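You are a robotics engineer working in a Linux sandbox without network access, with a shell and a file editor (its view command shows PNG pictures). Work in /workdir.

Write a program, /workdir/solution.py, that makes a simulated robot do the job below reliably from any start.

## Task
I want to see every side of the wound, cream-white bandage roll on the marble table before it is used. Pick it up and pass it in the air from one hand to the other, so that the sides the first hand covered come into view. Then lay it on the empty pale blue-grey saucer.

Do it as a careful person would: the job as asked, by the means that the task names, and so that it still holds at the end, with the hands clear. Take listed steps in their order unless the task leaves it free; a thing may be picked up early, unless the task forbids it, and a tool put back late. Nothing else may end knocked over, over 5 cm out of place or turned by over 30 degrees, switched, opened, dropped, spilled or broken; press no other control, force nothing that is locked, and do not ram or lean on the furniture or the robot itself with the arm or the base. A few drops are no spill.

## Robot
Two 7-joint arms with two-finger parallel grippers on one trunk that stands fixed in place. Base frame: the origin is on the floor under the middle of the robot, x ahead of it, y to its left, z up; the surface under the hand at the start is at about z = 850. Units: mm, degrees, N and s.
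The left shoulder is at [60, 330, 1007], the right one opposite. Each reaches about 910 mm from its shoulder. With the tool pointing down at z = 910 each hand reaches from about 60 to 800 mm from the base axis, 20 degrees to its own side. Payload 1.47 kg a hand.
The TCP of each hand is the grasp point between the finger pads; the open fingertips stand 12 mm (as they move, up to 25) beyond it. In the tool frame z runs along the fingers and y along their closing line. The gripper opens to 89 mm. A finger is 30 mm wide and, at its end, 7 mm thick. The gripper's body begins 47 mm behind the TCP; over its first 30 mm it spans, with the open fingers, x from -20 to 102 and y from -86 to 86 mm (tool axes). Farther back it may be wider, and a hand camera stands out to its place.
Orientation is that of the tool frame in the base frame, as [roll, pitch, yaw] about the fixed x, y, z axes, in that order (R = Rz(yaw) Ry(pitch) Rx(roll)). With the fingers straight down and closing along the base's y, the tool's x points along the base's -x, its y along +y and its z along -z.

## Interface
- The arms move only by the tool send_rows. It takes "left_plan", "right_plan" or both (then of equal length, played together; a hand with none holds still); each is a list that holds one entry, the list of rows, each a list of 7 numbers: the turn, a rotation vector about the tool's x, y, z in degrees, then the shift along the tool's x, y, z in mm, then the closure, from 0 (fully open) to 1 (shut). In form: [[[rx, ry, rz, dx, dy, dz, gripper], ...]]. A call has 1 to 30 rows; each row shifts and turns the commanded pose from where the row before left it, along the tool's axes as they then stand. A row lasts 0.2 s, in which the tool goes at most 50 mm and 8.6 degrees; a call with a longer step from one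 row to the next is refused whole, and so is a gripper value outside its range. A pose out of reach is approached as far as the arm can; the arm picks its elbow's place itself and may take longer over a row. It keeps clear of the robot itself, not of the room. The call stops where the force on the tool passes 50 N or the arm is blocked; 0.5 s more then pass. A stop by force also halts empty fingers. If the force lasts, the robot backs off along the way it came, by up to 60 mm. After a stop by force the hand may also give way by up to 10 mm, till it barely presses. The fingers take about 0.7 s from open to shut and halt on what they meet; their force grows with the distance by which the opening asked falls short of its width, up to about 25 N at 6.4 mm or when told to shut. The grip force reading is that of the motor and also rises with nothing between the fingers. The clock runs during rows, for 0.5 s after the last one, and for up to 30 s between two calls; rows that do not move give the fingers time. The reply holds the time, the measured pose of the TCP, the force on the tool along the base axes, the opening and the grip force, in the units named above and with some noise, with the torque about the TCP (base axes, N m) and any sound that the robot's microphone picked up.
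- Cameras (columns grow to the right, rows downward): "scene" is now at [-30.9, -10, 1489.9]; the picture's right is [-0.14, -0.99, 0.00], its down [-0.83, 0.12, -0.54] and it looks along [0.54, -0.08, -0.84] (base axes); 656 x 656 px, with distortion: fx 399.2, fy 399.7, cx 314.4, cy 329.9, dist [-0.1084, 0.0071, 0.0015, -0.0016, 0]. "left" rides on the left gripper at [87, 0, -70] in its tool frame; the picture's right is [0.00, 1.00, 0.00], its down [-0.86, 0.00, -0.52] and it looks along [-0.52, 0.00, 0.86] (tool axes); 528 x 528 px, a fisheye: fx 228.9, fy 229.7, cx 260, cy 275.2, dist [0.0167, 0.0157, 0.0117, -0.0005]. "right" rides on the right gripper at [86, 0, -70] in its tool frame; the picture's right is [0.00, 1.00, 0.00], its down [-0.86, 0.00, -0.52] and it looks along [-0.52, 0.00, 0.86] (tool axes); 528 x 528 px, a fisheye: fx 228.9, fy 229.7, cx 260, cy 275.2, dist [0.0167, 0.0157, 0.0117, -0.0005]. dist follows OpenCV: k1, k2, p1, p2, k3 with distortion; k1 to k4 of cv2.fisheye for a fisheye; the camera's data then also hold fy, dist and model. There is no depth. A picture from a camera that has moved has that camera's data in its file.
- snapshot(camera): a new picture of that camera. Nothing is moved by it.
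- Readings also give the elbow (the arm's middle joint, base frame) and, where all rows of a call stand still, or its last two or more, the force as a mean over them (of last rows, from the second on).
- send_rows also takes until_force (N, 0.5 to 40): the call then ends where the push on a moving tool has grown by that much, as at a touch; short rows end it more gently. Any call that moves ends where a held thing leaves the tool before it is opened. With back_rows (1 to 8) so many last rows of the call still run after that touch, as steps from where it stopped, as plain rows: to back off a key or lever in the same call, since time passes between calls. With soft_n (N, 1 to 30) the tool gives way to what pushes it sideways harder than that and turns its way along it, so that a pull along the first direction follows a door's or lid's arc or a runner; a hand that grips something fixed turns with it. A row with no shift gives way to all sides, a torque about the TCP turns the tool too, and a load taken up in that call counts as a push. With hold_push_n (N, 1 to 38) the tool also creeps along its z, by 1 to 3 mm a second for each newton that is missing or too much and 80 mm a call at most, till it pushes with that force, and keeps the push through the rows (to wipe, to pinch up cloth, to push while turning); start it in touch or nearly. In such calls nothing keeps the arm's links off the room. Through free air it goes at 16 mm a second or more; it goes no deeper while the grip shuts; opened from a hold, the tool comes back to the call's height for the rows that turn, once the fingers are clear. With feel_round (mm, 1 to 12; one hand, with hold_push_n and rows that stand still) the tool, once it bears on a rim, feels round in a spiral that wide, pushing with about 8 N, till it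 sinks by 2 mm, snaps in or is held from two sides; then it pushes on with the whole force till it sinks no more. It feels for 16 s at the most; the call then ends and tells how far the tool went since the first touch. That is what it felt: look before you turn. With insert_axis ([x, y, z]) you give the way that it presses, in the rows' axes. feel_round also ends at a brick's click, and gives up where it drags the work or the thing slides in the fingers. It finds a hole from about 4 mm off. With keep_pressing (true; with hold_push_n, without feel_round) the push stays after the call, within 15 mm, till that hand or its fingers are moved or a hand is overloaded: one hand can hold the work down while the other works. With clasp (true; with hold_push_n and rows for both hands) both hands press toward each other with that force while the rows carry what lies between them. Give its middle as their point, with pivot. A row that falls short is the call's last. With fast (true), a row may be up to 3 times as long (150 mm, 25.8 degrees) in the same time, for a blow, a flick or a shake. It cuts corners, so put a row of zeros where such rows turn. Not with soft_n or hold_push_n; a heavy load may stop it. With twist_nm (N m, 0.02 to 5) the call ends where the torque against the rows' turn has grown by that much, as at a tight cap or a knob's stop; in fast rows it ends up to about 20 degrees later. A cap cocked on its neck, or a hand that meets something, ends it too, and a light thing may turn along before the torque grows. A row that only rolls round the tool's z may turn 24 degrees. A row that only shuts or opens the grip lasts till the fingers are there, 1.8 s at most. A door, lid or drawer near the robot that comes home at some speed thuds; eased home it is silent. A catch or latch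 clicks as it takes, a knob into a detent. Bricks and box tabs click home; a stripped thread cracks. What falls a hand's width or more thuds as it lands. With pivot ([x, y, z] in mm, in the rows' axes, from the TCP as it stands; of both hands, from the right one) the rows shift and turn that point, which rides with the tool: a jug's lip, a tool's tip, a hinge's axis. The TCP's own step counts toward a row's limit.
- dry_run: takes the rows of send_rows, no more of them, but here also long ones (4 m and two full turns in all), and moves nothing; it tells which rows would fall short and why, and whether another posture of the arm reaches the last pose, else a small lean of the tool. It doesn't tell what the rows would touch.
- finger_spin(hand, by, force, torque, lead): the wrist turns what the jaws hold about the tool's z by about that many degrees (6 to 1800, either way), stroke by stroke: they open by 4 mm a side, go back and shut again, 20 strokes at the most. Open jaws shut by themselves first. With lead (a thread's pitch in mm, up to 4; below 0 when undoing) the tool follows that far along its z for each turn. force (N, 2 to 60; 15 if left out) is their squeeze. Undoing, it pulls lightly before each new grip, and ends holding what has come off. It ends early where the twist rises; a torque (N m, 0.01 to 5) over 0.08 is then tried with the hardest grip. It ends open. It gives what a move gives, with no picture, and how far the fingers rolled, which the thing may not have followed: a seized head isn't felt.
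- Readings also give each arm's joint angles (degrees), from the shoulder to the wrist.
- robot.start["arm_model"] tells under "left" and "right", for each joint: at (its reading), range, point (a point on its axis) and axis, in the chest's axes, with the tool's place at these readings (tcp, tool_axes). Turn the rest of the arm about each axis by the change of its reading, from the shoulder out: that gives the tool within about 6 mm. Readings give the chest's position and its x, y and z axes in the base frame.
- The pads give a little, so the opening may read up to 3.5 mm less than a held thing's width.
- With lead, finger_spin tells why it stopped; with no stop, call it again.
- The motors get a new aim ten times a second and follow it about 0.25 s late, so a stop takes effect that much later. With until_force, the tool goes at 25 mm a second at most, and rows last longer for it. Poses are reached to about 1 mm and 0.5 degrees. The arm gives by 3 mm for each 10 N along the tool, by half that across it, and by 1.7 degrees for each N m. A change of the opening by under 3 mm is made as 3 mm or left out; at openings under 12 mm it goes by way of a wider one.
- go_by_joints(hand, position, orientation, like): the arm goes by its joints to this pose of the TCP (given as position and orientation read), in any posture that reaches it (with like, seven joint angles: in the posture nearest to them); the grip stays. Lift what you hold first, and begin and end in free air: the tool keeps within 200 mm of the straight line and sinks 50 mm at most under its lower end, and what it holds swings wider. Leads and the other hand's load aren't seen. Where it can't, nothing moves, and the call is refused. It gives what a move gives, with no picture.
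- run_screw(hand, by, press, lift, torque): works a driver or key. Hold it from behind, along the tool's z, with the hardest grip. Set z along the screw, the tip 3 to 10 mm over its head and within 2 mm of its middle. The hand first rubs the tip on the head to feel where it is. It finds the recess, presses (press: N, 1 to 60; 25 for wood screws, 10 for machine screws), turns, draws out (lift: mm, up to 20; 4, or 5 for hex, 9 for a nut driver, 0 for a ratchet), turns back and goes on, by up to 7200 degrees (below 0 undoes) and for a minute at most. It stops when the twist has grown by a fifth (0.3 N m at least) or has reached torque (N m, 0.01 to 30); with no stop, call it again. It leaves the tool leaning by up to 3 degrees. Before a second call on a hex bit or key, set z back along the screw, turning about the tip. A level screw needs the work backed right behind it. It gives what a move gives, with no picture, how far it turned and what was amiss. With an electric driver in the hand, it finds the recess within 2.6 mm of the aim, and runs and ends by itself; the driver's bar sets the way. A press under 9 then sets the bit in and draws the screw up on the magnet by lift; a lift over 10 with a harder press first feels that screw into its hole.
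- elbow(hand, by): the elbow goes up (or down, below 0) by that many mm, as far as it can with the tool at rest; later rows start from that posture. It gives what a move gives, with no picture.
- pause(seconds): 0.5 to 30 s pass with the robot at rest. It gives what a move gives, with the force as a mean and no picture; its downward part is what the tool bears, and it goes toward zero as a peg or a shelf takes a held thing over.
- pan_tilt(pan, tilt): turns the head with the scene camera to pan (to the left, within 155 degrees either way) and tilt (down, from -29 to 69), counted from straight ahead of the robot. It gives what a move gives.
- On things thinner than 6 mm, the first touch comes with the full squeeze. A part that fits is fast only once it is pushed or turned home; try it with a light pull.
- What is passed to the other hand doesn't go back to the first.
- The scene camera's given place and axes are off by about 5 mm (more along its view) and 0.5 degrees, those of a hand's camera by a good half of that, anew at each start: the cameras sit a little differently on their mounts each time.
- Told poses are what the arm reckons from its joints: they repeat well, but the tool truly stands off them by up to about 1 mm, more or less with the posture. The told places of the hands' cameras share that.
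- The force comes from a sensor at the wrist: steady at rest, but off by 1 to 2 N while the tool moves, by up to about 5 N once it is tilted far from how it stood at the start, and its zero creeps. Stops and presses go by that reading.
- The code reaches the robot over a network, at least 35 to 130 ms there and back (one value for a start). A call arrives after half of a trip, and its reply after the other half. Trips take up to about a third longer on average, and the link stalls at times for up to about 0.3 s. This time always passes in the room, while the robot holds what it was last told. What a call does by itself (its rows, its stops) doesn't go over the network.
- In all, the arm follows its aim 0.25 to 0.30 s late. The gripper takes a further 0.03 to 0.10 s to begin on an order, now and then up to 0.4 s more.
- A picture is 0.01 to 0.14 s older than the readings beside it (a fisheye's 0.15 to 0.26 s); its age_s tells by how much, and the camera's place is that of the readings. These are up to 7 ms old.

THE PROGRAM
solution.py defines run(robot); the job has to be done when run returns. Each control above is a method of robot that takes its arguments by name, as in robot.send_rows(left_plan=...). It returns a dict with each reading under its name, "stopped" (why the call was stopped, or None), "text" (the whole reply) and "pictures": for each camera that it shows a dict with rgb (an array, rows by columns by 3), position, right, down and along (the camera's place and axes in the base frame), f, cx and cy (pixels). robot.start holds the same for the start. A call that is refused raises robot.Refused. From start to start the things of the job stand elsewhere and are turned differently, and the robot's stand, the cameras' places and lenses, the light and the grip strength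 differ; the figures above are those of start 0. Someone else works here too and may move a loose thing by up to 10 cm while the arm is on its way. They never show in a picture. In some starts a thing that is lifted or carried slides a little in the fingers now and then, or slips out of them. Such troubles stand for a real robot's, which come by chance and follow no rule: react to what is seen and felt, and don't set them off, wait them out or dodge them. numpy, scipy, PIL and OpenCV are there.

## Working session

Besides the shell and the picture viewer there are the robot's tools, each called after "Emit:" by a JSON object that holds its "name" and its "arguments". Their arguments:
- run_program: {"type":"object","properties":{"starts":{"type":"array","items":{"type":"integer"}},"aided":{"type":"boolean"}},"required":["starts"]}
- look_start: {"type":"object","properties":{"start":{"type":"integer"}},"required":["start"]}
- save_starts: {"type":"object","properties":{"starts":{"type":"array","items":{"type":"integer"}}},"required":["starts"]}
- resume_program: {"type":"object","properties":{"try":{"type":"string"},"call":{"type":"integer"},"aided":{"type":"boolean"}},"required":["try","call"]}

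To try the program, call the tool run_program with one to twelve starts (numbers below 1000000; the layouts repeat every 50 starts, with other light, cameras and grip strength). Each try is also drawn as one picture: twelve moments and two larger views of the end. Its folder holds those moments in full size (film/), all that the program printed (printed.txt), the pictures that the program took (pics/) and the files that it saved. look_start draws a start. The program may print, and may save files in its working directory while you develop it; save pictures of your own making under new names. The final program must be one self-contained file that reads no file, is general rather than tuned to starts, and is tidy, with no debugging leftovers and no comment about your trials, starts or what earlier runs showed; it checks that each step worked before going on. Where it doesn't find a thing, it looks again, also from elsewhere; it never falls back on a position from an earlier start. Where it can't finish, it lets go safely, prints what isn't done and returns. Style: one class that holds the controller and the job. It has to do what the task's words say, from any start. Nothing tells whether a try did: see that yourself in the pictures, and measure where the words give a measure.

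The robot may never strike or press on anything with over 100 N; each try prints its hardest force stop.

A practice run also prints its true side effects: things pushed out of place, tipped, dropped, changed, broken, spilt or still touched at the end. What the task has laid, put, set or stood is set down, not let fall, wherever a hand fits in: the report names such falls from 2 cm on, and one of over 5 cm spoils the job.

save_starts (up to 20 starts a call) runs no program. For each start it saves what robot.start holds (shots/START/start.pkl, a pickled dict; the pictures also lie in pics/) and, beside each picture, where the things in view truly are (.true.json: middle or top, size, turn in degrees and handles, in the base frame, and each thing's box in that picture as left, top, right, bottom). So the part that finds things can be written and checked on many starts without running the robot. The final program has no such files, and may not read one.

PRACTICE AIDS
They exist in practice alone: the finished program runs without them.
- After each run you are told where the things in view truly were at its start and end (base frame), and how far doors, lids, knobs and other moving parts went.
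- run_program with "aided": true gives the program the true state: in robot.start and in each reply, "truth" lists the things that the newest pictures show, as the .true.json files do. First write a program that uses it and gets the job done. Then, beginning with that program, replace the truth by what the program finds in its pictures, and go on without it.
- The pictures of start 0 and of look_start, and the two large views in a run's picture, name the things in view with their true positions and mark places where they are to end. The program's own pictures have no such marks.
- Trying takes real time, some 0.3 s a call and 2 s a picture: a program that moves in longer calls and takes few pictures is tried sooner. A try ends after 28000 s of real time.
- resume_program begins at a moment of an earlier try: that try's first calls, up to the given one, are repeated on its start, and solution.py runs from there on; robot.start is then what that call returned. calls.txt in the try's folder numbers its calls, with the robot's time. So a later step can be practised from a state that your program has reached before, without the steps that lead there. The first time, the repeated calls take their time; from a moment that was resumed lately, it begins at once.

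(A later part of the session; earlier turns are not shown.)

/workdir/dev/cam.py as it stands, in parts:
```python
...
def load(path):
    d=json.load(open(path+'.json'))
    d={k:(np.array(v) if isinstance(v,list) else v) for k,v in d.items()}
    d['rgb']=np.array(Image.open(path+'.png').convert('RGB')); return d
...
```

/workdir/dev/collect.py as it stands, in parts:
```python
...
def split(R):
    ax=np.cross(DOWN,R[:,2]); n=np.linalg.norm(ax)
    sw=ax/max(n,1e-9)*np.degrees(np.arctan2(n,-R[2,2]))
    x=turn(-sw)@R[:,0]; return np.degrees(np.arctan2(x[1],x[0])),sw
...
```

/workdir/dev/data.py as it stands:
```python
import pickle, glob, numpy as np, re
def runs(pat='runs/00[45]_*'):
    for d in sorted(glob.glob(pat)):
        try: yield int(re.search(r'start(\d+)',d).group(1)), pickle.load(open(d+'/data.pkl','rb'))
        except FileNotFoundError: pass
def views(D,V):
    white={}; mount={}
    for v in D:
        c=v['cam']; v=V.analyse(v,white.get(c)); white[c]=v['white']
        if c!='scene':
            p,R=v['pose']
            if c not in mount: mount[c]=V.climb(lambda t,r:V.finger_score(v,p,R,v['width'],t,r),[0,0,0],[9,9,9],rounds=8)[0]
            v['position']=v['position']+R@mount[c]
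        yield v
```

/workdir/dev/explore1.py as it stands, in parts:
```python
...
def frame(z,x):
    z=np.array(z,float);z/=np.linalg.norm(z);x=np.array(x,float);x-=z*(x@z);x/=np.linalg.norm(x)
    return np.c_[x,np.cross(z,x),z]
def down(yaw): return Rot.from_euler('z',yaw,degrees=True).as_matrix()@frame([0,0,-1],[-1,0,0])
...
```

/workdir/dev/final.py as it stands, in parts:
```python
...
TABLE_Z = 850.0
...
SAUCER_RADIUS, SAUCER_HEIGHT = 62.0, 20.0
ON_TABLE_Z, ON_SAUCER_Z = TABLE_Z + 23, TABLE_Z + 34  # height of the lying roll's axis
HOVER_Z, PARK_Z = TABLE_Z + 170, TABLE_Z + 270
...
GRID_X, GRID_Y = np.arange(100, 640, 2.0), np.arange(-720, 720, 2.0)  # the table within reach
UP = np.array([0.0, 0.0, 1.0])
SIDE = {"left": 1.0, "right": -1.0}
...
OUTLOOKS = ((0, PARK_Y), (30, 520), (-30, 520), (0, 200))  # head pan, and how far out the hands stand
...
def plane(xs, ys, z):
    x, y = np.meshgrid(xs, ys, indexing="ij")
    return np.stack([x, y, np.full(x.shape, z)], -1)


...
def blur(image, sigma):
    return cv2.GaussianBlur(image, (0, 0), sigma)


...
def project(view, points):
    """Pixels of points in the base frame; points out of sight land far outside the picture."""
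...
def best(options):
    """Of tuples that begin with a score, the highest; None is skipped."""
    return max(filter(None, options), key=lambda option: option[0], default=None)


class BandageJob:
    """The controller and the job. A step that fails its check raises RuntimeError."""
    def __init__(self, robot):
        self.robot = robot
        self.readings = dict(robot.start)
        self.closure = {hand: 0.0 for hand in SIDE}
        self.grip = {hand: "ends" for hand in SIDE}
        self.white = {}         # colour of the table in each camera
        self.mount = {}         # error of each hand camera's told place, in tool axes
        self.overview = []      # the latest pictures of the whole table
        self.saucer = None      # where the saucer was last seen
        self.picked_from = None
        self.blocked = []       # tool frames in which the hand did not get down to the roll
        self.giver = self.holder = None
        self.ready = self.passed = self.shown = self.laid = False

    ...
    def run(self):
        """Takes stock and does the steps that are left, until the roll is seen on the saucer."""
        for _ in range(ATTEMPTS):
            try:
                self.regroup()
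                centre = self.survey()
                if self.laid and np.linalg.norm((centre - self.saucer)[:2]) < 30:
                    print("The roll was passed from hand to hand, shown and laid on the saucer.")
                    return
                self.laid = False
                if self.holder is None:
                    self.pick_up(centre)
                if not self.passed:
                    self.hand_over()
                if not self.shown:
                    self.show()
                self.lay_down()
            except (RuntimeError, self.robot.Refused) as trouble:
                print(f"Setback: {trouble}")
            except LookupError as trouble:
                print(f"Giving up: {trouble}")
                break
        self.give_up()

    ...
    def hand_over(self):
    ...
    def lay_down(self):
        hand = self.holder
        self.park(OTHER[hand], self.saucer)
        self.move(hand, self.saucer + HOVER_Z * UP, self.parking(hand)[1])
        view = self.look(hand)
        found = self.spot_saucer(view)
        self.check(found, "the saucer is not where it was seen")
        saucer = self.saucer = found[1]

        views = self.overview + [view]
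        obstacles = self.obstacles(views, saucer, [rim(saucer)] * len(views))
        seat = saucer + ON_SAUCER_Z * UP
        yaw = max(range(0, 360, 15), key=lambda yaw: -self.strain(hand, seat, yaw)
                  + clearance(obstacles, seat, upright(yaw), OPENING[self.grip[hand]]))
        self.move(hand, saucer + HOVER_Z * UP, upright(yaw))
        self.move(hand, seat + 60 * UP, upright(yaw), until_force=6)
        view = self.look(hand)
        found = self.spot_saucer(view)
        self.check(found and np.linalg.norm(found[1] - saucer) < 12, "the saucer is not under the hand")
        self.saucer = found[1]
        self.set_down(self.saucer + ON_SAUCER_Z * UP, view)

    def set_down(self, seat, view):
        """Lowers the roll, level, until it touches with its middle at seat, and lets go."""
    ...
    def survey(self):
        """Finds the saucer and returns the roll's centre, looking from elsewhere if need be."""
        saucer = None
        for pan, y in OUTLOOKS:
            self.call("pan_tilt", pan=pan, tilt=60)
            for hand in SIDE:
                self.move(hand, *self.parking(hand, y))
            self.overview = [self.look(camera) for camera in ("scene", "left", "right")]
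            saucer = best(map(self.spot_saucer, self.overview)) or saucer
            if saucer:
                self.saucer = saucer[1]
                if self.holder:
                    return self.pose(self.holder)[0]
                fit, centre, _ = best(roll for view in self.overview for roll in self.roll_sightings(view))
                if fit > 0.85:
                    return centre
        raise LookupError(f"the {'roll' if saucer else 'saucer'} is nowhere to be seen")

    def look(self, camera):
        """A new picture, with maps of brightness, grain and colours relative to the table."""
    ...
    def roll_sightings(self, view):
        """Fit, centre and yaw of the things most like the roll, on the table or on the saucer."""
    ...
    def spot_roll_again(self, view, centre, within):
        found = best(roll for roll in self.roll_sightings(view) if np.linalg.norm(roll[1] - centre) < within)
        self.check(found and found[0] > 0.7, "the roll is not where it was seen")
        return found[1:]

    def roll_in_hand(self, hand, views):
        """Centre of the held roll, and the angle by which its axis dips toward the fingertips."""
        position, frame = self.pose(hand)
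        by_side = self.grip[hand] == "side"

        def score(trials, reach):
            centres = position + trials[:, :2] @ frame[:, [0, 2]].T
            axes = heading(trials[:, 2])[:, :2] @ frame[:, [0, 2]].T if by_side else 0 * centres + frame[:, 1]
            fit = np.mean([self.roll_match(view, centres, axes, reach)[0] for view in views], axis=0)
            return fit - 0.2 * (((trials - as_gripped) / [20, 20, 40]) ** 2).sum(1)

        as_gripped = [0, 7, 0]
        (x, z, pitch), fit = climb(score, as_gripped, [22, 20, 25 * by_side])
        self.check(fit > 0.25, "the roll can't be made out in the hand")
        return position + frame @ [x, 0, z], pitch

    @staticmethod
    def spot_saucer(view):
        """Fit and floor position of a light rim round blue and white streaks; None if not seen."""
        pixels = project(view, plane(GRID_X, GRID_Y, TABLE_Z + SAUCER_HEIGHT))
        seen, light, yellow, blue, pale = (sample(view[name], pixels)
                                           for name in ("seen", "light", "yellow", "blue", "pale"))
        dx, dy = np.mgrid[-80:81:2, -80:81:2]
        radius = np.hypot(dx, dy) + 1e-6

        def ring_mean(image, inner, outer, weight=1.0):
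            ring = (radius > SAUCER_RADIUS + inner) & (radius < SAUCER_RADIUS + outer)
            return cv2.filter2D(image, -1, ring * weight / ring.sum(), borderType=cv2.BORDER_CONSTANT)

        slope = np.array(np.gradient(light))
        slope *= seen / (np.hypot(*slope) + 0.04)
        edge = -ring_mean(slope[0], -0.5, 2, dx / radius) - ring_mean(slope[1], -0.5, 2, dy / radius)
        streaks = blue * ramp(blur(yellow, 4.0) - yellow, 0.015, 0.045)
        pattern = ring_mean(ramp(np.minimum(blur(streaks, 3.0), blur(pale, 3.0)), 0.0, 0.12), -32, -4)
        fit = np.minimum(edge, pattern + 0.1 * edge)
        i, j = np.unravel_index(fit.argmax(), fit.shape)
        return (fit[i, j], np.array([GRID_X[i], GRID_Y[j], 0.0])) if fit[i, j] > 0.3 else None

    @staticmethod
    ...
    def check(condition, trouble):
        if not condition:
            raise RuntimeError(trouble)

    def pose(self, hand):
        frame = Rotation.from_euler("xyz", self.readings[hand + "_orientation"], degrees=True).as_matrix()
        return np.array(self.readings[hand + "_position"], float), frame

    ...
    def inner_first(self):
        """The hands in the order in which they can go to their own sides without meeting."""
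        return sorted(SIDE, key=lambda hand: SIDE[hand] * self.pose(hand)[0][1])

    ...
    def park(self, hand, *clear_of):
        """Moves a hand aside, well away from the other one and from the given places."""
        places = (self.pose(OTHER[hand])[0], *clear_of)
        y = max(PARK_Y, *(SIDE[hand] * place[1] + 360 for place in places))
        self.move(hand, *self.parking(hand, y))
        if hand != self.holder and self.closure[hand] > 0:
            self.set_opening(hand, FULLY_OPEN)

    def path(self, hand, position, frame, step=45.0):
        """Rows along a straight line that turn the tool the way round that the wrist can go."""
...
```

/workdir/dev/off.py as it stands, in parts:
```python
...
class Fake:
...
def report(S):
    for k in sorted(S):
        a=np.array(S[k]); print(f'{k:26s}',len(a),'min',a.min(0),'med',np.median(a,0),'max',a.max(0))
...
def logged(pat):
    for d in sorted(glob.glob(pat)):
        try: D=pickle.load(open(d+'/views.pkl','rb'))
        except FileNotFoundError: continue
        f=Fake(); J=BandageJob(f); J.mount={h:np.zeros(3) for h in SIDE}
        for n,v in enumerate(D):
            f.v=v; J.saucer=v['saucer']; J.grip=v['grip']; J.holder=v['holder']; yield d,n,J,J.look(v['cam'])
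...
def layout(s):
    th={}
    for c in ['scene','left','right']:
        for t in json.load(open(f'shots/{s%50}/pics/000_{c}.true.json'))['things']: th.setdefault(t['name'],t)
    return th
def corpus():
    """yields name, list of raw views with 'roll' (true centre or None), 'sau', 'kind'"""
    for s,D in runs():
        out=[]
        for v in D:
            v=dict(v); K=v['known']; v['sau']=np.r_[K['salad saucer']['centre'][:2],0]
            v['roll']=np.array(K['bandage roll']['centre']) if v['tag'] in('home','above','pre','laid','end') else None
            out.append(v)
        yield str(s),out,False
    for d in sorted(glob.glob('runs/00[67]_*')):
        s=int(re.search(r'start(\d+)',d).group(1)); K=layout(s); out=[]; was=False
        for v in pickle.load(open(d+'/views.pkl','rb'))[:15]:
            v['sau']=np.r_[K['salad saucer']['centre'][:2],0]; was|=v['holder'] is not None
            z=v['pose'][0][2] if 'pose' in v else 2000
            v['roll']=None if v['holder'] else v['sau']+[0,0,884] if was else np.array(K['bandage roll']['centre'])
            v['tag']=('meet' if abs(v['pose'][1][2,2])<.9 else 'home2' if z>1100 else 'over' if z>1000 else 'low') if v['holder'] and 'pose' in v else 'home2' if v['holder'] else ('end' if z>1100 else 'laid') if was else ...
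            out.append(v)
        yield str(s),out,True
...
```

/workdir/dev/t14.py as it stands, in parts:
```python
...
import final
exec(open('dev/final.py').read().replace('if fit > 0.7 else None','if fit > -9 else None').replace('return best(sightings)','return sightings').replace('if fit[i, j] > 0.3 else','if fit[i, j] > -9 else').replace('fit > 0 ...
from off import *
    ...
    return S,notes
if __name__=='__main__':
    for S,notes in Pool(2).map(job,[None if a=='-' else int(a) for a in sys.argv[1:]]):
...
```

View /workdir/runs/012_start254/film.png

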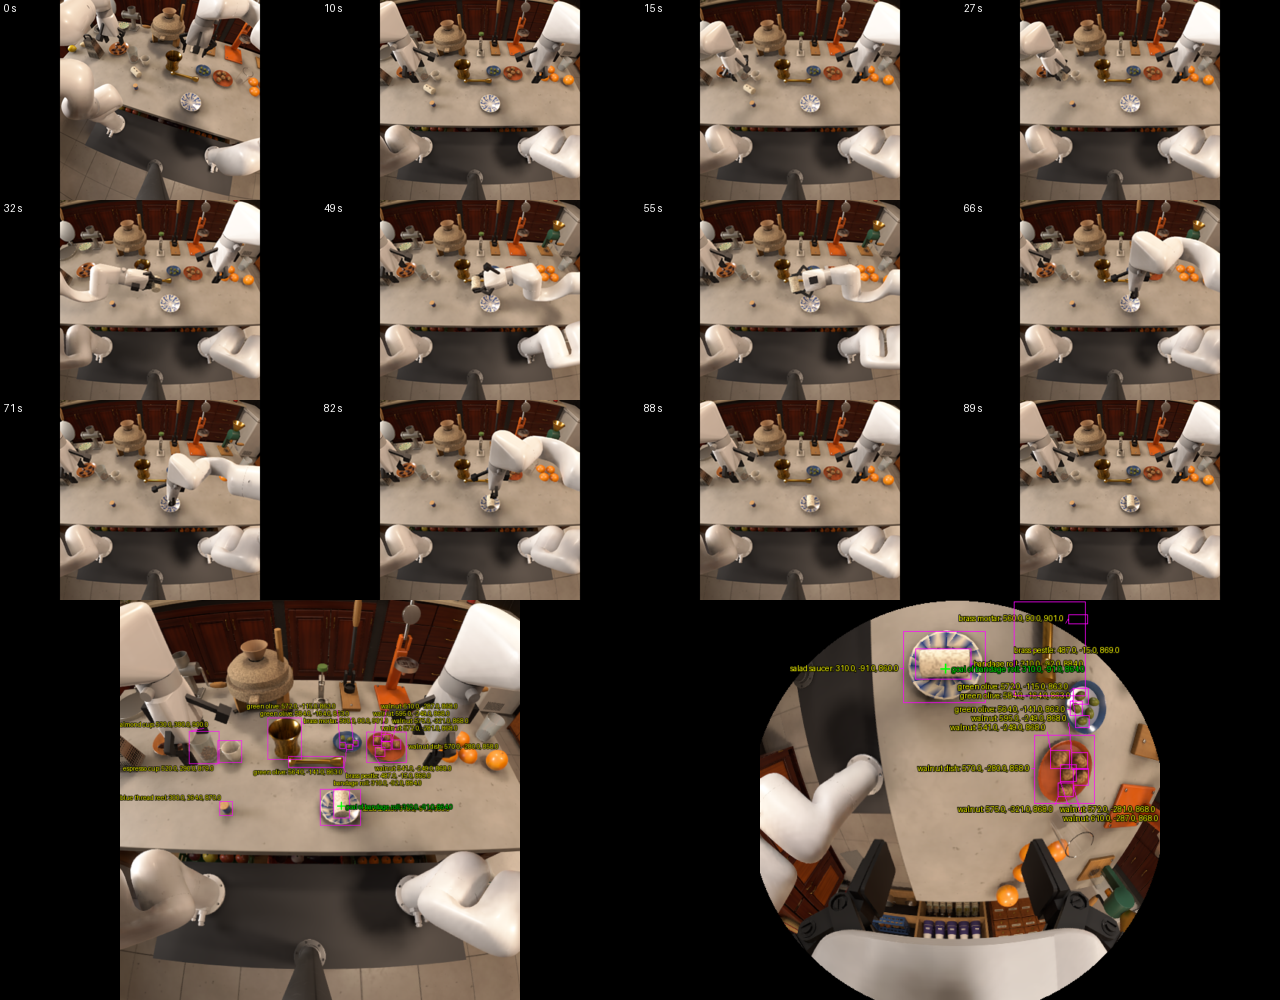

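```bash
cd /workdir; python - <<'E'
s=open('dev/final.py').read()
def rep(a,b):
    global s
    assert s.count(a)==1,(a,s.count(a)); s=s.replace(a,b)
rep('''        found = self.spot_saucer(view)
        self.check(found, "the saucer is not where it was seen")
        saucer = self.saucer = found[1]
''','''        saucer = self.spot_saucer_again(view, within=130)
''')
rep('''        found = self.spot_saucer(view)
        self.check(found and np.linalg.norm(found[1] - saucer) < 12, "the saucer is not under the hand")
        self.saucer = found[1]
        self.set_down(self.saucer + ON_SAUCER_Z * UP, view)
''','''        self.set_down(self.spot_saucer_again(view, within=12) + ON_SAUCER_Z * UP, view)
''')
rep('''        saucer = None
        for pan, y in OUTLOOKS:
''','''        self.saucer = None
        for pan, y in OUTLOOKS:
''')
rep('''            saucer = best(map(self.spot_saucer, self.overview)) or saucer
            if saucer:
                self.saucer = saucer[1]
                if self.holder:
                    return self.pose(self.holder)[0]
                fit, centre, _ = best(roll for view in self.overview for roll in self.roll_sightings(view))
                if fit > 0.85:
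                    return centre
        raise LookupError(f"the {'roll' if saucer else 'saucer'} is nowhere to be seen")
''','''            fit, place = best(map(self.spot_saucer, self.overview))
            if fit > 0.37:
                self.saucer = place
            if self.saucer is None:
                continue
            if self.holder:
                return self.pose(self.holder)[0]
            fit, centre, _ = best(roll for view in self.overview for roll in self.roll_sightings(view))
            if fit > 0.85:
                return centre
        raise LookupError(f"the {'saucer' if self.saucer is None else 'roll'} is nowhere to be seen")
''')
rep('''    def spot_saucer(view):
        """Fit and floor position of a light rim round blue and white streaks; None if not seen."""
        pixels = project(view, plane(GRID_X, GRID_Y, TABLE_Z + SAUCER_HEIGHT))
''','''    def spot_saucer(view, near=None):
        """Fit and floor position of the likeliest light rim round blue and white streaks."""
        places = plane(GRID_X, GRID_Y, 0.0)
        pixels = project(view, places + (TABLE_Z + SAUCER_HEIGHT) * UP)
''')
rep('''        i, j = np.unravel_index(fit.argmax(), fit.shape)
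        return (fit[i, j], np.array([GRID_X[i], GRID_Y[j], 0.0])) if fit[i, j] > 0.3 else None
''','''        if near is not None:
            fit[np.linalg.norm(places - near, axis=-1) > 130] = 0.0
        return fit.max(), places.reshape(-1, 3)[fit.argmax()]

    def spot_saucer_again(self, view, within):
        fit, place = self.spot_saucer(view, near=self.saucer)
        self.check(fit > 0.22 and np.linalg.norm(place - self.saucer) <= within, "the saucer is not where it was seen")
        self.saucer = place
        return place
''')
rep('''    """Of tuples that begin with a score, the highest; None is skipped."""
    return max(filter(None, options), key=lambda option: option[0], default=None)''','''    """Of tuples that begin with a score, the highest; None if there are none."""
    return max(options, key=lambda option: option[0], default=None)''')
open('dev/final.py','w').write(s)
E
cat > dev/t19.py <<'E'
from off import *
from multiprocessing import Pool
cv2.setNumThreads(1)
def job(seed):
    S=defaultdict(list)
    for d in sorted(glob.glob('runs/00[78]_*')+glob.glob('runs/012*')):
        s=int(re.search(r'start(\d+)',d).group(1)); K=layout(s); sau=np.r_[K['salad saucer']['centre'][:2],0]
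        f=Fake(); J=BandageJob(f); J.mount={h:np.zeros(3) for h in SIDE}
        rng=np.random.default_rng([seed or 0,s])
        A={c:(np.exp(rng.uniform(-.4,.25))*np.exp(rng.uniform(-.07,.07,3)),rng.uniform(.01,.9),rng.uniform(0,3)) for c in('scene','left','right')}
        sv=[]
        for v in pickle.load(open(d+'/views.pkl','rb')):
            if seed:
                g,b,n=A[v['cam']]; v['rgb']=(blur(v['rgb']*g,b)+rng.normal(0,n,v['rgb'].shape)).clip(0,255).astype(np.uint8)
            f.v=v; z=v['pose'][0][2] if 'pose' in v else 2000
            if z>1100:
                fit,p=J.spot_saucer(J.look(v['cam'])); e=np.linalg.norm(p-sau); sv.append((fit,e))
                if e>40: S['false survey'].append([fit])
                if len(sv)==3: S['survey'].append(best(sv)); sv=[]
            elif v['holder'] and abs(v['pose'][1][2,2])>.9:
                w=J.look(v['cam']); fit,p=J.spot_saucer(w,sau); S[('over ' if z>1000 else 'low ')+v['grip'][v['cam']]].append([fit,np.linalg.norm(p-sau)])
            elif not v['holder'] and v['cam']=='left':
                w=J.look(v['cam']); c=np.r_[v['pose'][0][:2],0]
                if np.linalg.norm(c-sau)>220: S['false near'].append([J.spot_saucer(w,c)[0]])
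    return S
if __name__=='__main__':
    for S in Pool(2).map(job,[None,1,2,3]): report(S); print()
E
python dev/t19.py
```

```text
false near                 46 min [0.02] med [0.08] max [0.15]
false survey               53 min [0.02] med [0.03] max [0.22]
low ends                   8 min [0.37 0.  ] med [0.45 1.  ] max [0.52 1.41]
low side                   25 min [0.45 0.  ] med [0.52 1.  ] max [0.59 2.24]
over ends                  8 min [0.64 0.  ] med [0.76 1.  ] max [0.81 2.24]
over side                  25 min [0.51 0.  ] med [0.55 1.41] max [0.65 2.83]
survey                     61 min [0.58 0.  ] med [0.78 3.61] max [ 0.84 21.1 ]

false near                 46 min [0.02] med [0.08] max [0.15]
false survey               53 min [0.02] med [0.04] max [0.23]
low ends                   8 min [0.41 0.  ] med [0.45 1.  ] max [0.52 1.41]
low side                   25 min [0.46 0.  ] med [0.51 1.  ] max [0.58 2.24]
over ends                  8 min [0.67 0.  ] med [0.75 1.  ] max [0.81 2.24]
over side                  25 min [0.44 0.  ] med [0.56 1.41] max [0.66 2.83]
survey                     61 min [0.55 0.  ] med [0.77 3.61] max [ 0.83 19.1 ]

false near                 46 min [0.02] med [0.08] max [0.15]
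false survey               54 min [0.02] med [0.04] max [0.23]
low ends                   8 min [0.4 0. ] med [0.46 1.  ] max [0.53 1.41]
low side                   25 min [0.45 0.  ] med [0.53 1.  ] max [0.6  2.24]
over ends                  8 min [0.51 0.  ] med [0.77 1.  ] max [0.82 2.24]
over side                  25 min [0.51 0.  ] med [0.55 1.41] max [0.65 2.83]
survey                     61 min [0.54 0.  ] med [0.76 3.  ] max [ 0.84 21.38]

false near                 46 min [0.02] med [0.08] max [0.15]
false survey               53 min [0.02] med [0.03] max [0.23]
low ends                   8 min [0.37 0.  ] med [0.46 1.  ] max [0.52 1.41]
low side                   25 min [0.46 0.  ] med [0.53 1.  ] max [0.6  2.24]
over ends                  8 min [0.65 0.  ] med [0.78 1.21] max [0.82 2.24]
over side                  25 min [0.51 0.  ] med [0.54 1.41] max [0.66 2.83]
survey                     61 min [0.58 0.  ] med [0.77 4.47] max [ 0.84 21.38]
```

```bash
cd /workdir; python - <<'E'
import re,glob,numpy as np,sys
sys.path.insert(0,'dev')
from off import layout
num=lambda s:np.array(re.findall(r'-?\d+\.?\d*',s),float)
for d in sorted(glob.glob('runs/008*')+glob.glob('runs/012*')):
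    L=open(d+'/log.txt').read().splitlines(); t=np.array(layout(int(d[-3:]))['salad saucer']['centre'][:2])
    S=[num(l.split('->')[1]) for l in L if 'spot_saucer' in l]; S=[s for s in S[-3:] if len(s)]
    s=max(S,key=lambda s:s[0]); r=num([l for l in L if 'survey' in l][-1].split('->')[1])
    print(d[-3:],'saucer err',[(x[0],round(np.linalg.norm(x[1:3]-t))) for x in S],'roll err',round(np.linalg.norm(r[:2]-t)),'dist',round(np.linalg.norm(r[:2]-s[1:3])))
E
```

```text
102 saucer err [(np.float64(0.7555809), 5), (np.float64(0.6850565), 1)] roll err 7 dist 2
114 saucer err [(np.float64(0.7002365), 5), (np.float64(0.722558), 1)] roll err 1 dist 1
115 saucer err [(np.float64(0.7827004), 3), (np.float64(0.6465957), 2)] roll err 4 dist 1
116 saucer err [(np.float64(0.76394683), 8), (np.float64(0.72698426), 3)] roll err 1 dist 8
117 saucer err [(np.float64(0.7132783), 13), (np.float64(0.7367339), 2)] roll err 20 dist 22
118 saucer err [(np.float64(0.8142278), 8), (np.float64(0.7335458), 1)] roll err 9 dist 1
119 saucer err [(np.float64(0.6444125), 5), (np.float64(0.6983123), 1)] roll err 10 dist 9
150 saucer err [(np.float64(0.67255455), 9), (np.float64(0.7544633), 2)] roll err 1 dist 2
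250 saucer err [(np.float64(0.79443634), 4), (np.float64(0.779546), 2)] roll err 3 dist 1
251 saucer err [(np.float64(0.73375416), 3), (np.float64(0.6726518), 3)] roll err 2 dist 2
252 saucer err [(np.float64(0.79663056), 5), (np.float64(0.74848986), 3)] roll err 6 dist 1
253 saucer err [(np.float64(0.69878936), 8), (np.float64(0.7485126), 1)] roll err 1 dist 1
254 saucer err [(np.float64(0.7307909), 5), (np.float64(0.73849714), 1)] roll err 1 dist 2
255 saucer err [(np.float64(0.7270405), 4), (np.float64(0.6803733), 3)] roll err 2 dist 6
256 saucer err [(np.float64(0.6927471), 9), (np.float64(0.461593), 1), (np.float64(0.47074085), 2)] roll err 6 dist 4
257 saucer err [(np.float64(0.77044535), 8), (np.float64(0.65743077), 1)] roll err 12 dist 4
260 saucer err [(np.float64(0.81162924), 12), (np.float64(0.7971891), 1)] roll err 13 dist 2
261 saucer err [(np.float64(0.58379644), 21), (np.float64(0.47148794), 9)] roll err 23 dist 2
267 saucer err [(np.float64(0.71755934), 4), (np.float64(0.73602533), 2)] roll err 6 dist 8
268 saucer err [(np.float64(0.7731129), 5), (np.float64(0.8007192), 1)] roll err 2 dist 1
```

```bash
cd /workdir; sed -i 's/np.linalg.norm((centre - self.saucer)\[:2\]) < 30:/np.linalg.norm((centre - self.saucer)[:2]) < 45:/' dev/final.py; sed -n 1,32p dev/final.py; echo ...; sed -n 184,412p dev/final.py; python -m pyflakes dev/final.py; awk 'length>120' dev/final.py; wc dev/final.py
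```

```text
"""Picks up the bandage roll, passes it to the other hand, shows it and lays it on the saucer.

One hand takes the roll by its end faces and the other by its round side, or the other way
round, so the second hand never covers what the first one did. Units: mm, degrees and N.
"""

import cv2
import numpy as np
from scipy import ndimage
from scipy.spatial.transform import Rotation

TABLE_Z = 850.0
ROLL_RADIUS, ROLL_LENGTH = 22.6, 74.0
SAUCER_RADIUS, SAUCER_HEIGHT = 62.0, 20.0
ON_TABLE_Z, ON_SAUCER_Z = TABLE_Z + 23, TABLE_Z + 34  # height of the lying roll's axis
HOVER_Z, PARK_Z = TABLE_Z + 170, TABLE_Z + 270
MEETING_POINT = np.array([330.0, 0.0, TABLE_Z + 180])
GRID_X, GRID_Y = np.arange(100, 640, 2.0), np.arange(-720, 720, 2.0)  # the table within reach
UP = np.array([0.0, 0.0, 1.0])

SIDE = {"left": 1.0, "right": -1.0}
OTHER = {"left": "right", "right": "left", "ends": "side", "side": "ends"}
READY_JOINTS = [45, -40, -19, 124, -12, 95, -60]
FULLY_OPEN = 88.7
HELD_WIDTH = {"ends": 75.0, "side": 45.0}
OPENING = {"ends": FULLY_OPEN, "side": 64.0}
SHORT = 3.0  # how far the TCP stays short of the roll's axis
PARK_Y = 260.0
REACH = 680.0  # from the shoulder, with the tool pointing down at HOVER_Z
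OUTLOOKS = ((0, PARK_Y), (30, 520), (-30, 520), (0, 200))  # head pan, and how far out the hands stand
ATTEMPTS = 10

...
class BandageJob:
    """The controller and the job. A step that fails its check raises RuntimeError."""

    def __init__(self, robot):
        self.robot = robot
        self.readings = dict(robot.start)
        self.closure = {hand: 0.0 for hand in SIDE}
        self.grip = {hand: "ends" for hand in SIDE}
        self.white = {}         # colour of the table in each camera
        self.mount = {}         # error of each hand camera's told place, in tool axes
        self.overview = []      # the latest pictures of the whole table
        self.saucer = None      # where the saucer was last seen
        self.picked_from = None
        self.blocked = []       # tool frames in which the hand did not get down to the roll
        self.giver = self.holder = None
        self.ready = self.passed = self.shown = self.laid = False

    # The job

    def run(self):
        """Takes stock and does the steps that are left, until the roll is seen on the saucer."""
        for _ in range(ATTEMPTS):
            try:
                self.regroup()
                centre = self.survey()
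                if self.laid and np.linalg.norm((centre - self.saucer)[:2]) < 45:
                    print("The roll was passed from hand to hand, shown and laid on the saucer.")
                    return
                self.laid = False
                if self.holder is None:
                    self.pick_up(centre)
                if not self.passed:
                    self.hand_over()
                if not self.shown:
                    self.show()
                self.lay_down()
            except (RuntimeError, self.robot.Refused) as trouble:
                print(f"Setback: {trouble}")
            except LookupError as trouble:
                print(f"Giving up: {trouble}")
                break
        self.give_up()

    def regroup(self):
        """Brings both hands to their parking places; one that still holds the roll keeps it."""
        if not self.ready:
            for hand in self.inner_first():
                position, frame = self.parking(hand)
                angles = Rotation.from_matrix(frame).as_euler("xyz", degrees=True)
                self.call("go_by_joints", hand=hand, position=position.tolist(),
                          orientation=angles.tolist(), like=READY_JOINTS)
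            self.ready = True
            return
        self.call("pause", seconds=1.5)
        if self.holder and not self.holds(self.holder):
            self.holder = None
        for hand in sorted(SIDE, key=lambda hand: hand == self.holder):
            if hand != self.holder:
                self.set_opening(hand, OPENING[self.grip[hand]])
            position, frame = self.pose(hand)
            back = HOVER_Z - position[2] if frame[2, 2] < -0.9 else 170 - SIDE[hand] * position[1]
            if back > 10:
                self.move(hand, position - back * frame[:, 2], frame)
        for hand in self.inner_first():
            self.park(hand)

    def pick_up(self, centre):
        """Takes the roll from where it lies; once passed, it never goes back to the first hand."""
        if self.picked_from is None:
            self.giver = min(SIDE, key=lambda hand: max(stretch(hand, centre), stretch(OTHER[hand], self.saucer)))
        hand = OTHER[self.giver] if self.passed else self.giver
        if stretch(hand, centre) > REACH:
            raise LookupError(f"the roll lies beyond the reach of the {hand} hand")
        self.park(OTHER[hand], centre)
        self.move(hand, np.r_[centre[:2], HOVER_Z], self.parking(hand)[1])
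        view = self.look(hand)
        centre, yaw = self.spot_roll_again(view, centre, within=130)

        grip, frame = self.choose_grip(hand, centre, yaw, self.overview + [view])
        self.grip[hand] = grip
        self.move(hand, np.r_[centre[:2], HOVER_Z], frame)
        self.set_opening(hand, OPENING[grip])
        self.blocked.append(frame)
        self.move(hand, centre + 70 * UP, frame, until_force=6)
        centre, new_yaw = self.spot_roll_again(self.look(hand), centre, within=12)
        twist = (new_yaw - yaw + 90) % 180 - 90
        self.check(abs(twist) < 15, "the roll has been turned")
        frame = turn(twist * UP) @ frame
        self.move(hand, centre + 60 * UP, frame)
        self.move(hand, centre + SHORT * UP, frame, until_force=6)
        self.blocked.pop()

        self.set_opening(hand, 0)
        self.check(self.holds(hand), "the fingers missed the roll")
        self.holder, self.picked_from = hand, centre
        self.move(hand, np.r_[centre[:2], HOVER_Z], frame)

    def choose_grip(self, hand, centre, yaw, views):
        """The grip and tool frame that leave most room round the hand and suit the wrist."""
        own = [roll_outline(view["position"], centre[None], heading(yaw)[None]).reshape(-1, 3) for view in views]
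        if centre[2] > ON_TABLE_Z:
            own = [rim(self.saucer)] * len(views)
        obstacles = self.obstacles(views, centre, own)
        options = []
        for grip, angle in (("ends", 90), ("ends", -90), ("side", 0), ("side", 180)):
            frame = upright(yaw + angle)
            merit = clearance(obstacles, centre + SHORT * UP, frame, OPENING[grip])
            merit += 4 * (grip == "ends") - self.strain(hand, centre, yaw + angle)
            merit -= 15 * sum(frame[:, 0] @ old[:, 0] > 0.9 for old in self.blocked)
            options.append((merit, grip, frame))
        return best(options)[1:]

    def hand_over(self):
        giver, taker = self.giver, OTHER[self.giver]
        grip = self.grip[taker] = OTHER[self.grip[giver]]
        spin = {"ends": 90, "side": 0}
        offered = inward(giver, spin[self.grip[giver]])
        self.move(giver, MEETING_POINT, offered)
        centre, pitch = self.roll_in_hand(giver, [self.look(giver)])
        frame = turn(-pitch * offered[:, 1]) @ inward(taker, spin[grip])
        self.move(taker, centre - 170 * frame[:, 2], frame)
        self.move(taker, centre - 75 * frame[:, 2], frame)
        centre, _ = self.roll_in_hand(giver, [self.look(giver), self.look(taker)])
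        self.move(taker, centre - 60 * frame[:, 2], frame)
        self.move(taker, centre - SHORT * frame[:, 2], frame, until_force=6)
        self.set_opening(taker, 0, soft_n=3)
        self.check(self.holds(taker), "the second hand missed the roll")

        self.holder = taker
        self.set_opening(giver, FULLY_OPEN)
        self.check(self.holds(taker), "the roll fell as the first hand let go")
        self.passed = True
        self.move(giver, MEETING_POINT - 170 * offered[:, 2], offered)

    def show(self):
        """Turns each of the two sides that the first hand covered toward the head."""
        self.park(self.giver)
        for spin in (-50, 130):
            self.move(self.holder, MEETING_POINT, inward(self.holder, spin))
            self.call("pause", seconds=1.0)
        self.check(self.holds(self.holder), "the roll slipped out while it was shown")
        self.shown = True

    def lay_down(self):
        hand = self.holder
        self.park(OTHER[hand], self.saucer)
        self.move(hand, self.saucer + HOVER_Z * UP, self.parking(hand)[1])
        view = self.look(hand)
        saucer = self.spot_saucer_again(view, within=130)

        views = self.overview + [view]
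        obstacles = self.obstacles(views, saucer, [rim(saucer)] * len(views))
        seat = saucer + ON_SAUCER_Z * UP
        yaw = max(range(0, 360, 15), key=lambda yaw: -self.strain(hand, seat, yaw)
                  + clearance(obstacles, seat, upright(yaw), OPENING[self.grip[hand]]))
        self.move(hand, saucer + HOVER_Z * UP, upright(yaw))
        self.move(hand, seat + 60 * UP, upright(yaw), until_force=6)
        view = self.look(hand)
        self.set_down(self.spot_saucer_again(view, within=12) + ON_SAUCER_Z * UP, view)

    def set_down(self, seat, view):
        """Lowers the roll, level, until it touches with its middle at seat, and lets go."""
        hand = self.holder
        position, frame = self.pose(hand)
        centre, pitch = self.roll_in_hand(hand, [view])
        levelled = frame @ turn([0, pitch, 0])
        target = seat - levelled @ frame.T @ (centre - position)
        self.move(hand, target + 40 * UP, levelled, until_force=6)
        self.move(hand, target + 18 * UP, levelled, until_force=6)
        self.send(hand, self.path(hand, target - 10 * UP, levelled, step=2.5), until_force=2.5)
        self.check(self.holds(hand), "the roll slipped out on the way down")
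        self.check(-8.5 < self.pose(hand)[0][2] - target[2] < 7, "the roll did not touch down where it should")
        self.holder, self.laid = None, True
        self.set_opening(hand, OPENING[self.grip[hand]])
        self.move(hand, np.r_[self.pose(hand)[0][:2], HOVER_Z], levelled)

    def give_up(self):
        """Puts a held roll back where it lay, clears the hands and tells what is left."""
        done = {"passed to the other hand": self.passed, "shown": self.shown,
                "laid on the saucer": self.laid, "seen to lie there": False}
        print("Not done: the roll was not " + ", not ".join(step for step in done if not done[step]) + ".")
        try:
            self.regroup()
            hand = self.holder
            if hand:
                frame = self.parking(hand)[1]
                self.park(OTHER[hand], self.picked_from)
                self.move(hand, np.r_[self.picked_from[:2], HOVER_Z], frame)
                self.move(hand, self.picked_from + 50 * UP, frame, until_force=6)
                self.send(hand, self.path(hand, self.picked_from - 5 * UP, frame, step=2.5), until_force=2.5)
                self.holder = None
                self.regroup()
        except (RuntimeError, self.robot.Refused) as trouble:
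            print(f"The hands could not be cleared: {trouble}")

    # Seeing

    def survey(self):
        """Finds the saucer and returns the roll's centre, looking from elsewhere if need be."""
        self.saucer = None
        for pan, y in OUTLOOKS:
            self.call("pan_tilt", pan=pan, tilt=60)
            for hand in SIDE:
                self.move(hand, *self.parking(hand, y))
            self.overview = [self.look(camera) for camera in ("scene", "left", "right")]
            fit, place = best(map(self.spot_saucer, self.overview))
            if fit > 0.37:
                self.saucer = place
            if self.saucer is None:
                continue
            if self.holder:
                return self.pose(self.holder)[0]
            fit, centre, _ = best(roll for view in self.overview for roll in self.roll_sightings(view))
            if fit > 0.85:
                return centre
        raise LookupError(f"the {'saucer' if self.saucer is None else 'roll'} is nowhere to be seen")

    def look(self, camera):
        """A new picture, with maps of brightness, grain and colours relative to the table."""
        view = dict(self.call("snapshot", camera=camera)["pictures"][camera])
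        rgb = blur(view["rgb"].astype(np.float32), 0.6)
        seen = np.ones(rgb.shape[:2], np.float32)
        if view["model"] == "fisheye":
            seen = cv2.circle(0 * seen, (round(view["cx"]), round(view["cy"])), int(0.49 * len(rgb)), 1.0, -1)
        pixels = project(view, plane(np.arange(240, 460, 8.0), np.arange(-500, 500, 8.0), TABLE_Z))
        table = sample(rgb, pixels)[sample(seen, pixels) > 0.99]
        table = (table if len(table) > 50 else rgb[seen > 0]) + 1.0
        white = self.white.setdefault(camera, np.median(table / table.mean(1, keepdims=True), axis=0))
        log = np.log(rgb / white + 8.0).astype(np.float32)
  652  3757 32052 dev/final.py
python3.13: No module named pyflakes
```

```bash
cd /workdir; python - <<'E'
s=open('dev/final.py').read()
def rep(a,b):
    global s
    assert s.count(a)==1,(a,s.count(a)); s=s.replace(a,b)
rep('''UP = np.array([0.0, 0.0, 1.0])

SIDE = {"left": 1.0, "right": -1.0}
OTHER = {"left": "right", "right": "left", "ends": "side", "side": "ends"}
READY_JOINTS = [45, -40, -19, 124, -12, 95, -60]
FULLY_OPEN = 88.7
HELD_WIDTH = {"ends": 75.0, "side": 45.0}
OPENING = {"ends": FULLY_OPEN, "side": 64.0}
SHORT = 3.0  # how far the TCP stays short of the roll's axis
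PARK_Y = 260.0
REACH = 680.0  # from the shoulder, with the tool pointing down at HOVER_Z
OUTLOOKS = ((0, PARK_Y), (30, 520), (-30, 520), (0, 200))  # head pan, and how far out the hands stand
ATTEMPTS = 10
''','''UP = np.array([0.0, 0.0, 1.0])

SIDE = {"left": 1.0, "right": -1.0}
OTHER = {"left": "right", "right": "left", "ends": "side", "side": "ends"}
READY_JOINTS = [45, -40, -19, 124, -12, 95, -60]
PARK_Y = 260.0
HAND_GAP = 420.0  # between an idle hand and the place where the other one works
REACH = 680.0     # from the shoulder, with the tool pointing down at HOVER_Z

FULLY_OPEN = 88.7
HELD_WIDTH = {"ends": 75.0, "side": 45.0}
OPENING = {"ends": FULLY_OPEN, "side": 64.0}
SHORT = 3.0  # how far the TCP stays short of the roll's axis

OUTLOOKS = ((0, PARK_Y), (30, 520), (-30, 520), (0, 200))  # head pan, and how far out the hands stand
ROLL_FIT = {"anywhere": 0.85, "expected": 0.7, "held": 0.25}  # the least fit that counts as seen
SAUCER_FIT = {"anywhere": 0.37, "expected": 0.22}
STRAY = 130.0  # how far from its last sighting a thing is still looked for
ATTEMPTS = 10
''')
rep('place[1] + 360 for','place[1] + HAND_GAP for')
s=s.replace('within=130','within=STRAY')
rep('axis=-1) > 130]','axis=-1) > STRAY]')
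rep('if fit > 0.37:','if fit > SAUCER_FIT["anywhere"]:')
rep('if fit > 0.85:','if fit > ROLL_FIT["anywhere"]:')
rep('found[0] > 0.7,','found[0] > ROLL_FIT["expected"],')
rep('fit > 0.25, "the roll','fit > ROLL_FIT["held"], "the roll')
rep('''        self.check(fit > 0.22 and np.linalg.norm(place - self.saucer) <= within, "the saucer is not where it was seen")
''','''        self.check(fit > SAUCER_FIT["expected"] and np.linalg.norm(place - self.saucer) <= within,
                   "the saucer is not where it was seen")
''')
rep('''        if not self.ready:
            for hand in self.inner_first():''','''        if not self.ready:
            self.ready = True
            for hand in self.inner_first():''')
rep('''like=READY_JOINTS)
            self.ready = True
''','''like=READY_JOINTS)
''')
rep("self.blocked = []       # tool frames in which the hand did not get down to the roll","self.blocked = []       # places and tool frames at which the hand did not get down to the roll")
rep("self.blocked.append(frame)","self.blocked.append((centre, frame))")
rep("""            merit -= 15 * sum(frame[:, 0] @ old[:, 0] > 0.9 for old in self.blocked)
""","""            merit -= 15 * sum(np.linalg.norm(place - centre) < 12 and tried[:, 0] @ frame[:, 0] > 0.9
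                              for place, tried in self.blocked)
""")
rep('''    """The controller and the job. A step that fails its check raises RuntimeError."""
''','''    """The controller and the job.

    A step that fails its check raises RuntimeError and is tried again; LookupError ends the job.
    """
''')
rep('''    def hand_over(self):
''','''    def hand_over(self):
        """The first hand holds the roll out; it lets go once the second has the uncovered sides."""
''')
rep('''    def lay_down(self):
''','''    def lay_down(self):
        """Carries the roll over the saucer, turned so that the hand has room, and sets it down."""
''')
rep('''        self.picked_from = None
''','''        self.picked_from = None  # where the roll last lay
''')
rep('''        self.white = {}         # colour of the table in each camera
        self.mount = {}         # error of each hand camera's told place, in tool axes
        self.overview = []      # the latest pictures of the whole table
        self.saucer = None      # where the saucer was last seen
''','''        self.white = {}          # colour of the table in each camera
        self.mount = {}          # error of each hand camera's told place, in tool axes
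        self.overview = []       # the latest pictures of the whole table
        self.saucer = None       # where the saucer was last seen
''')
rep("self.blocked = []       #","self.blocked = []        #")
open('dev/final.py','w').write(s)
E
cp dev/final.py solution.py; python -c "import solution"; awk 'length>120' solution.py
```

```text
(no output)
```

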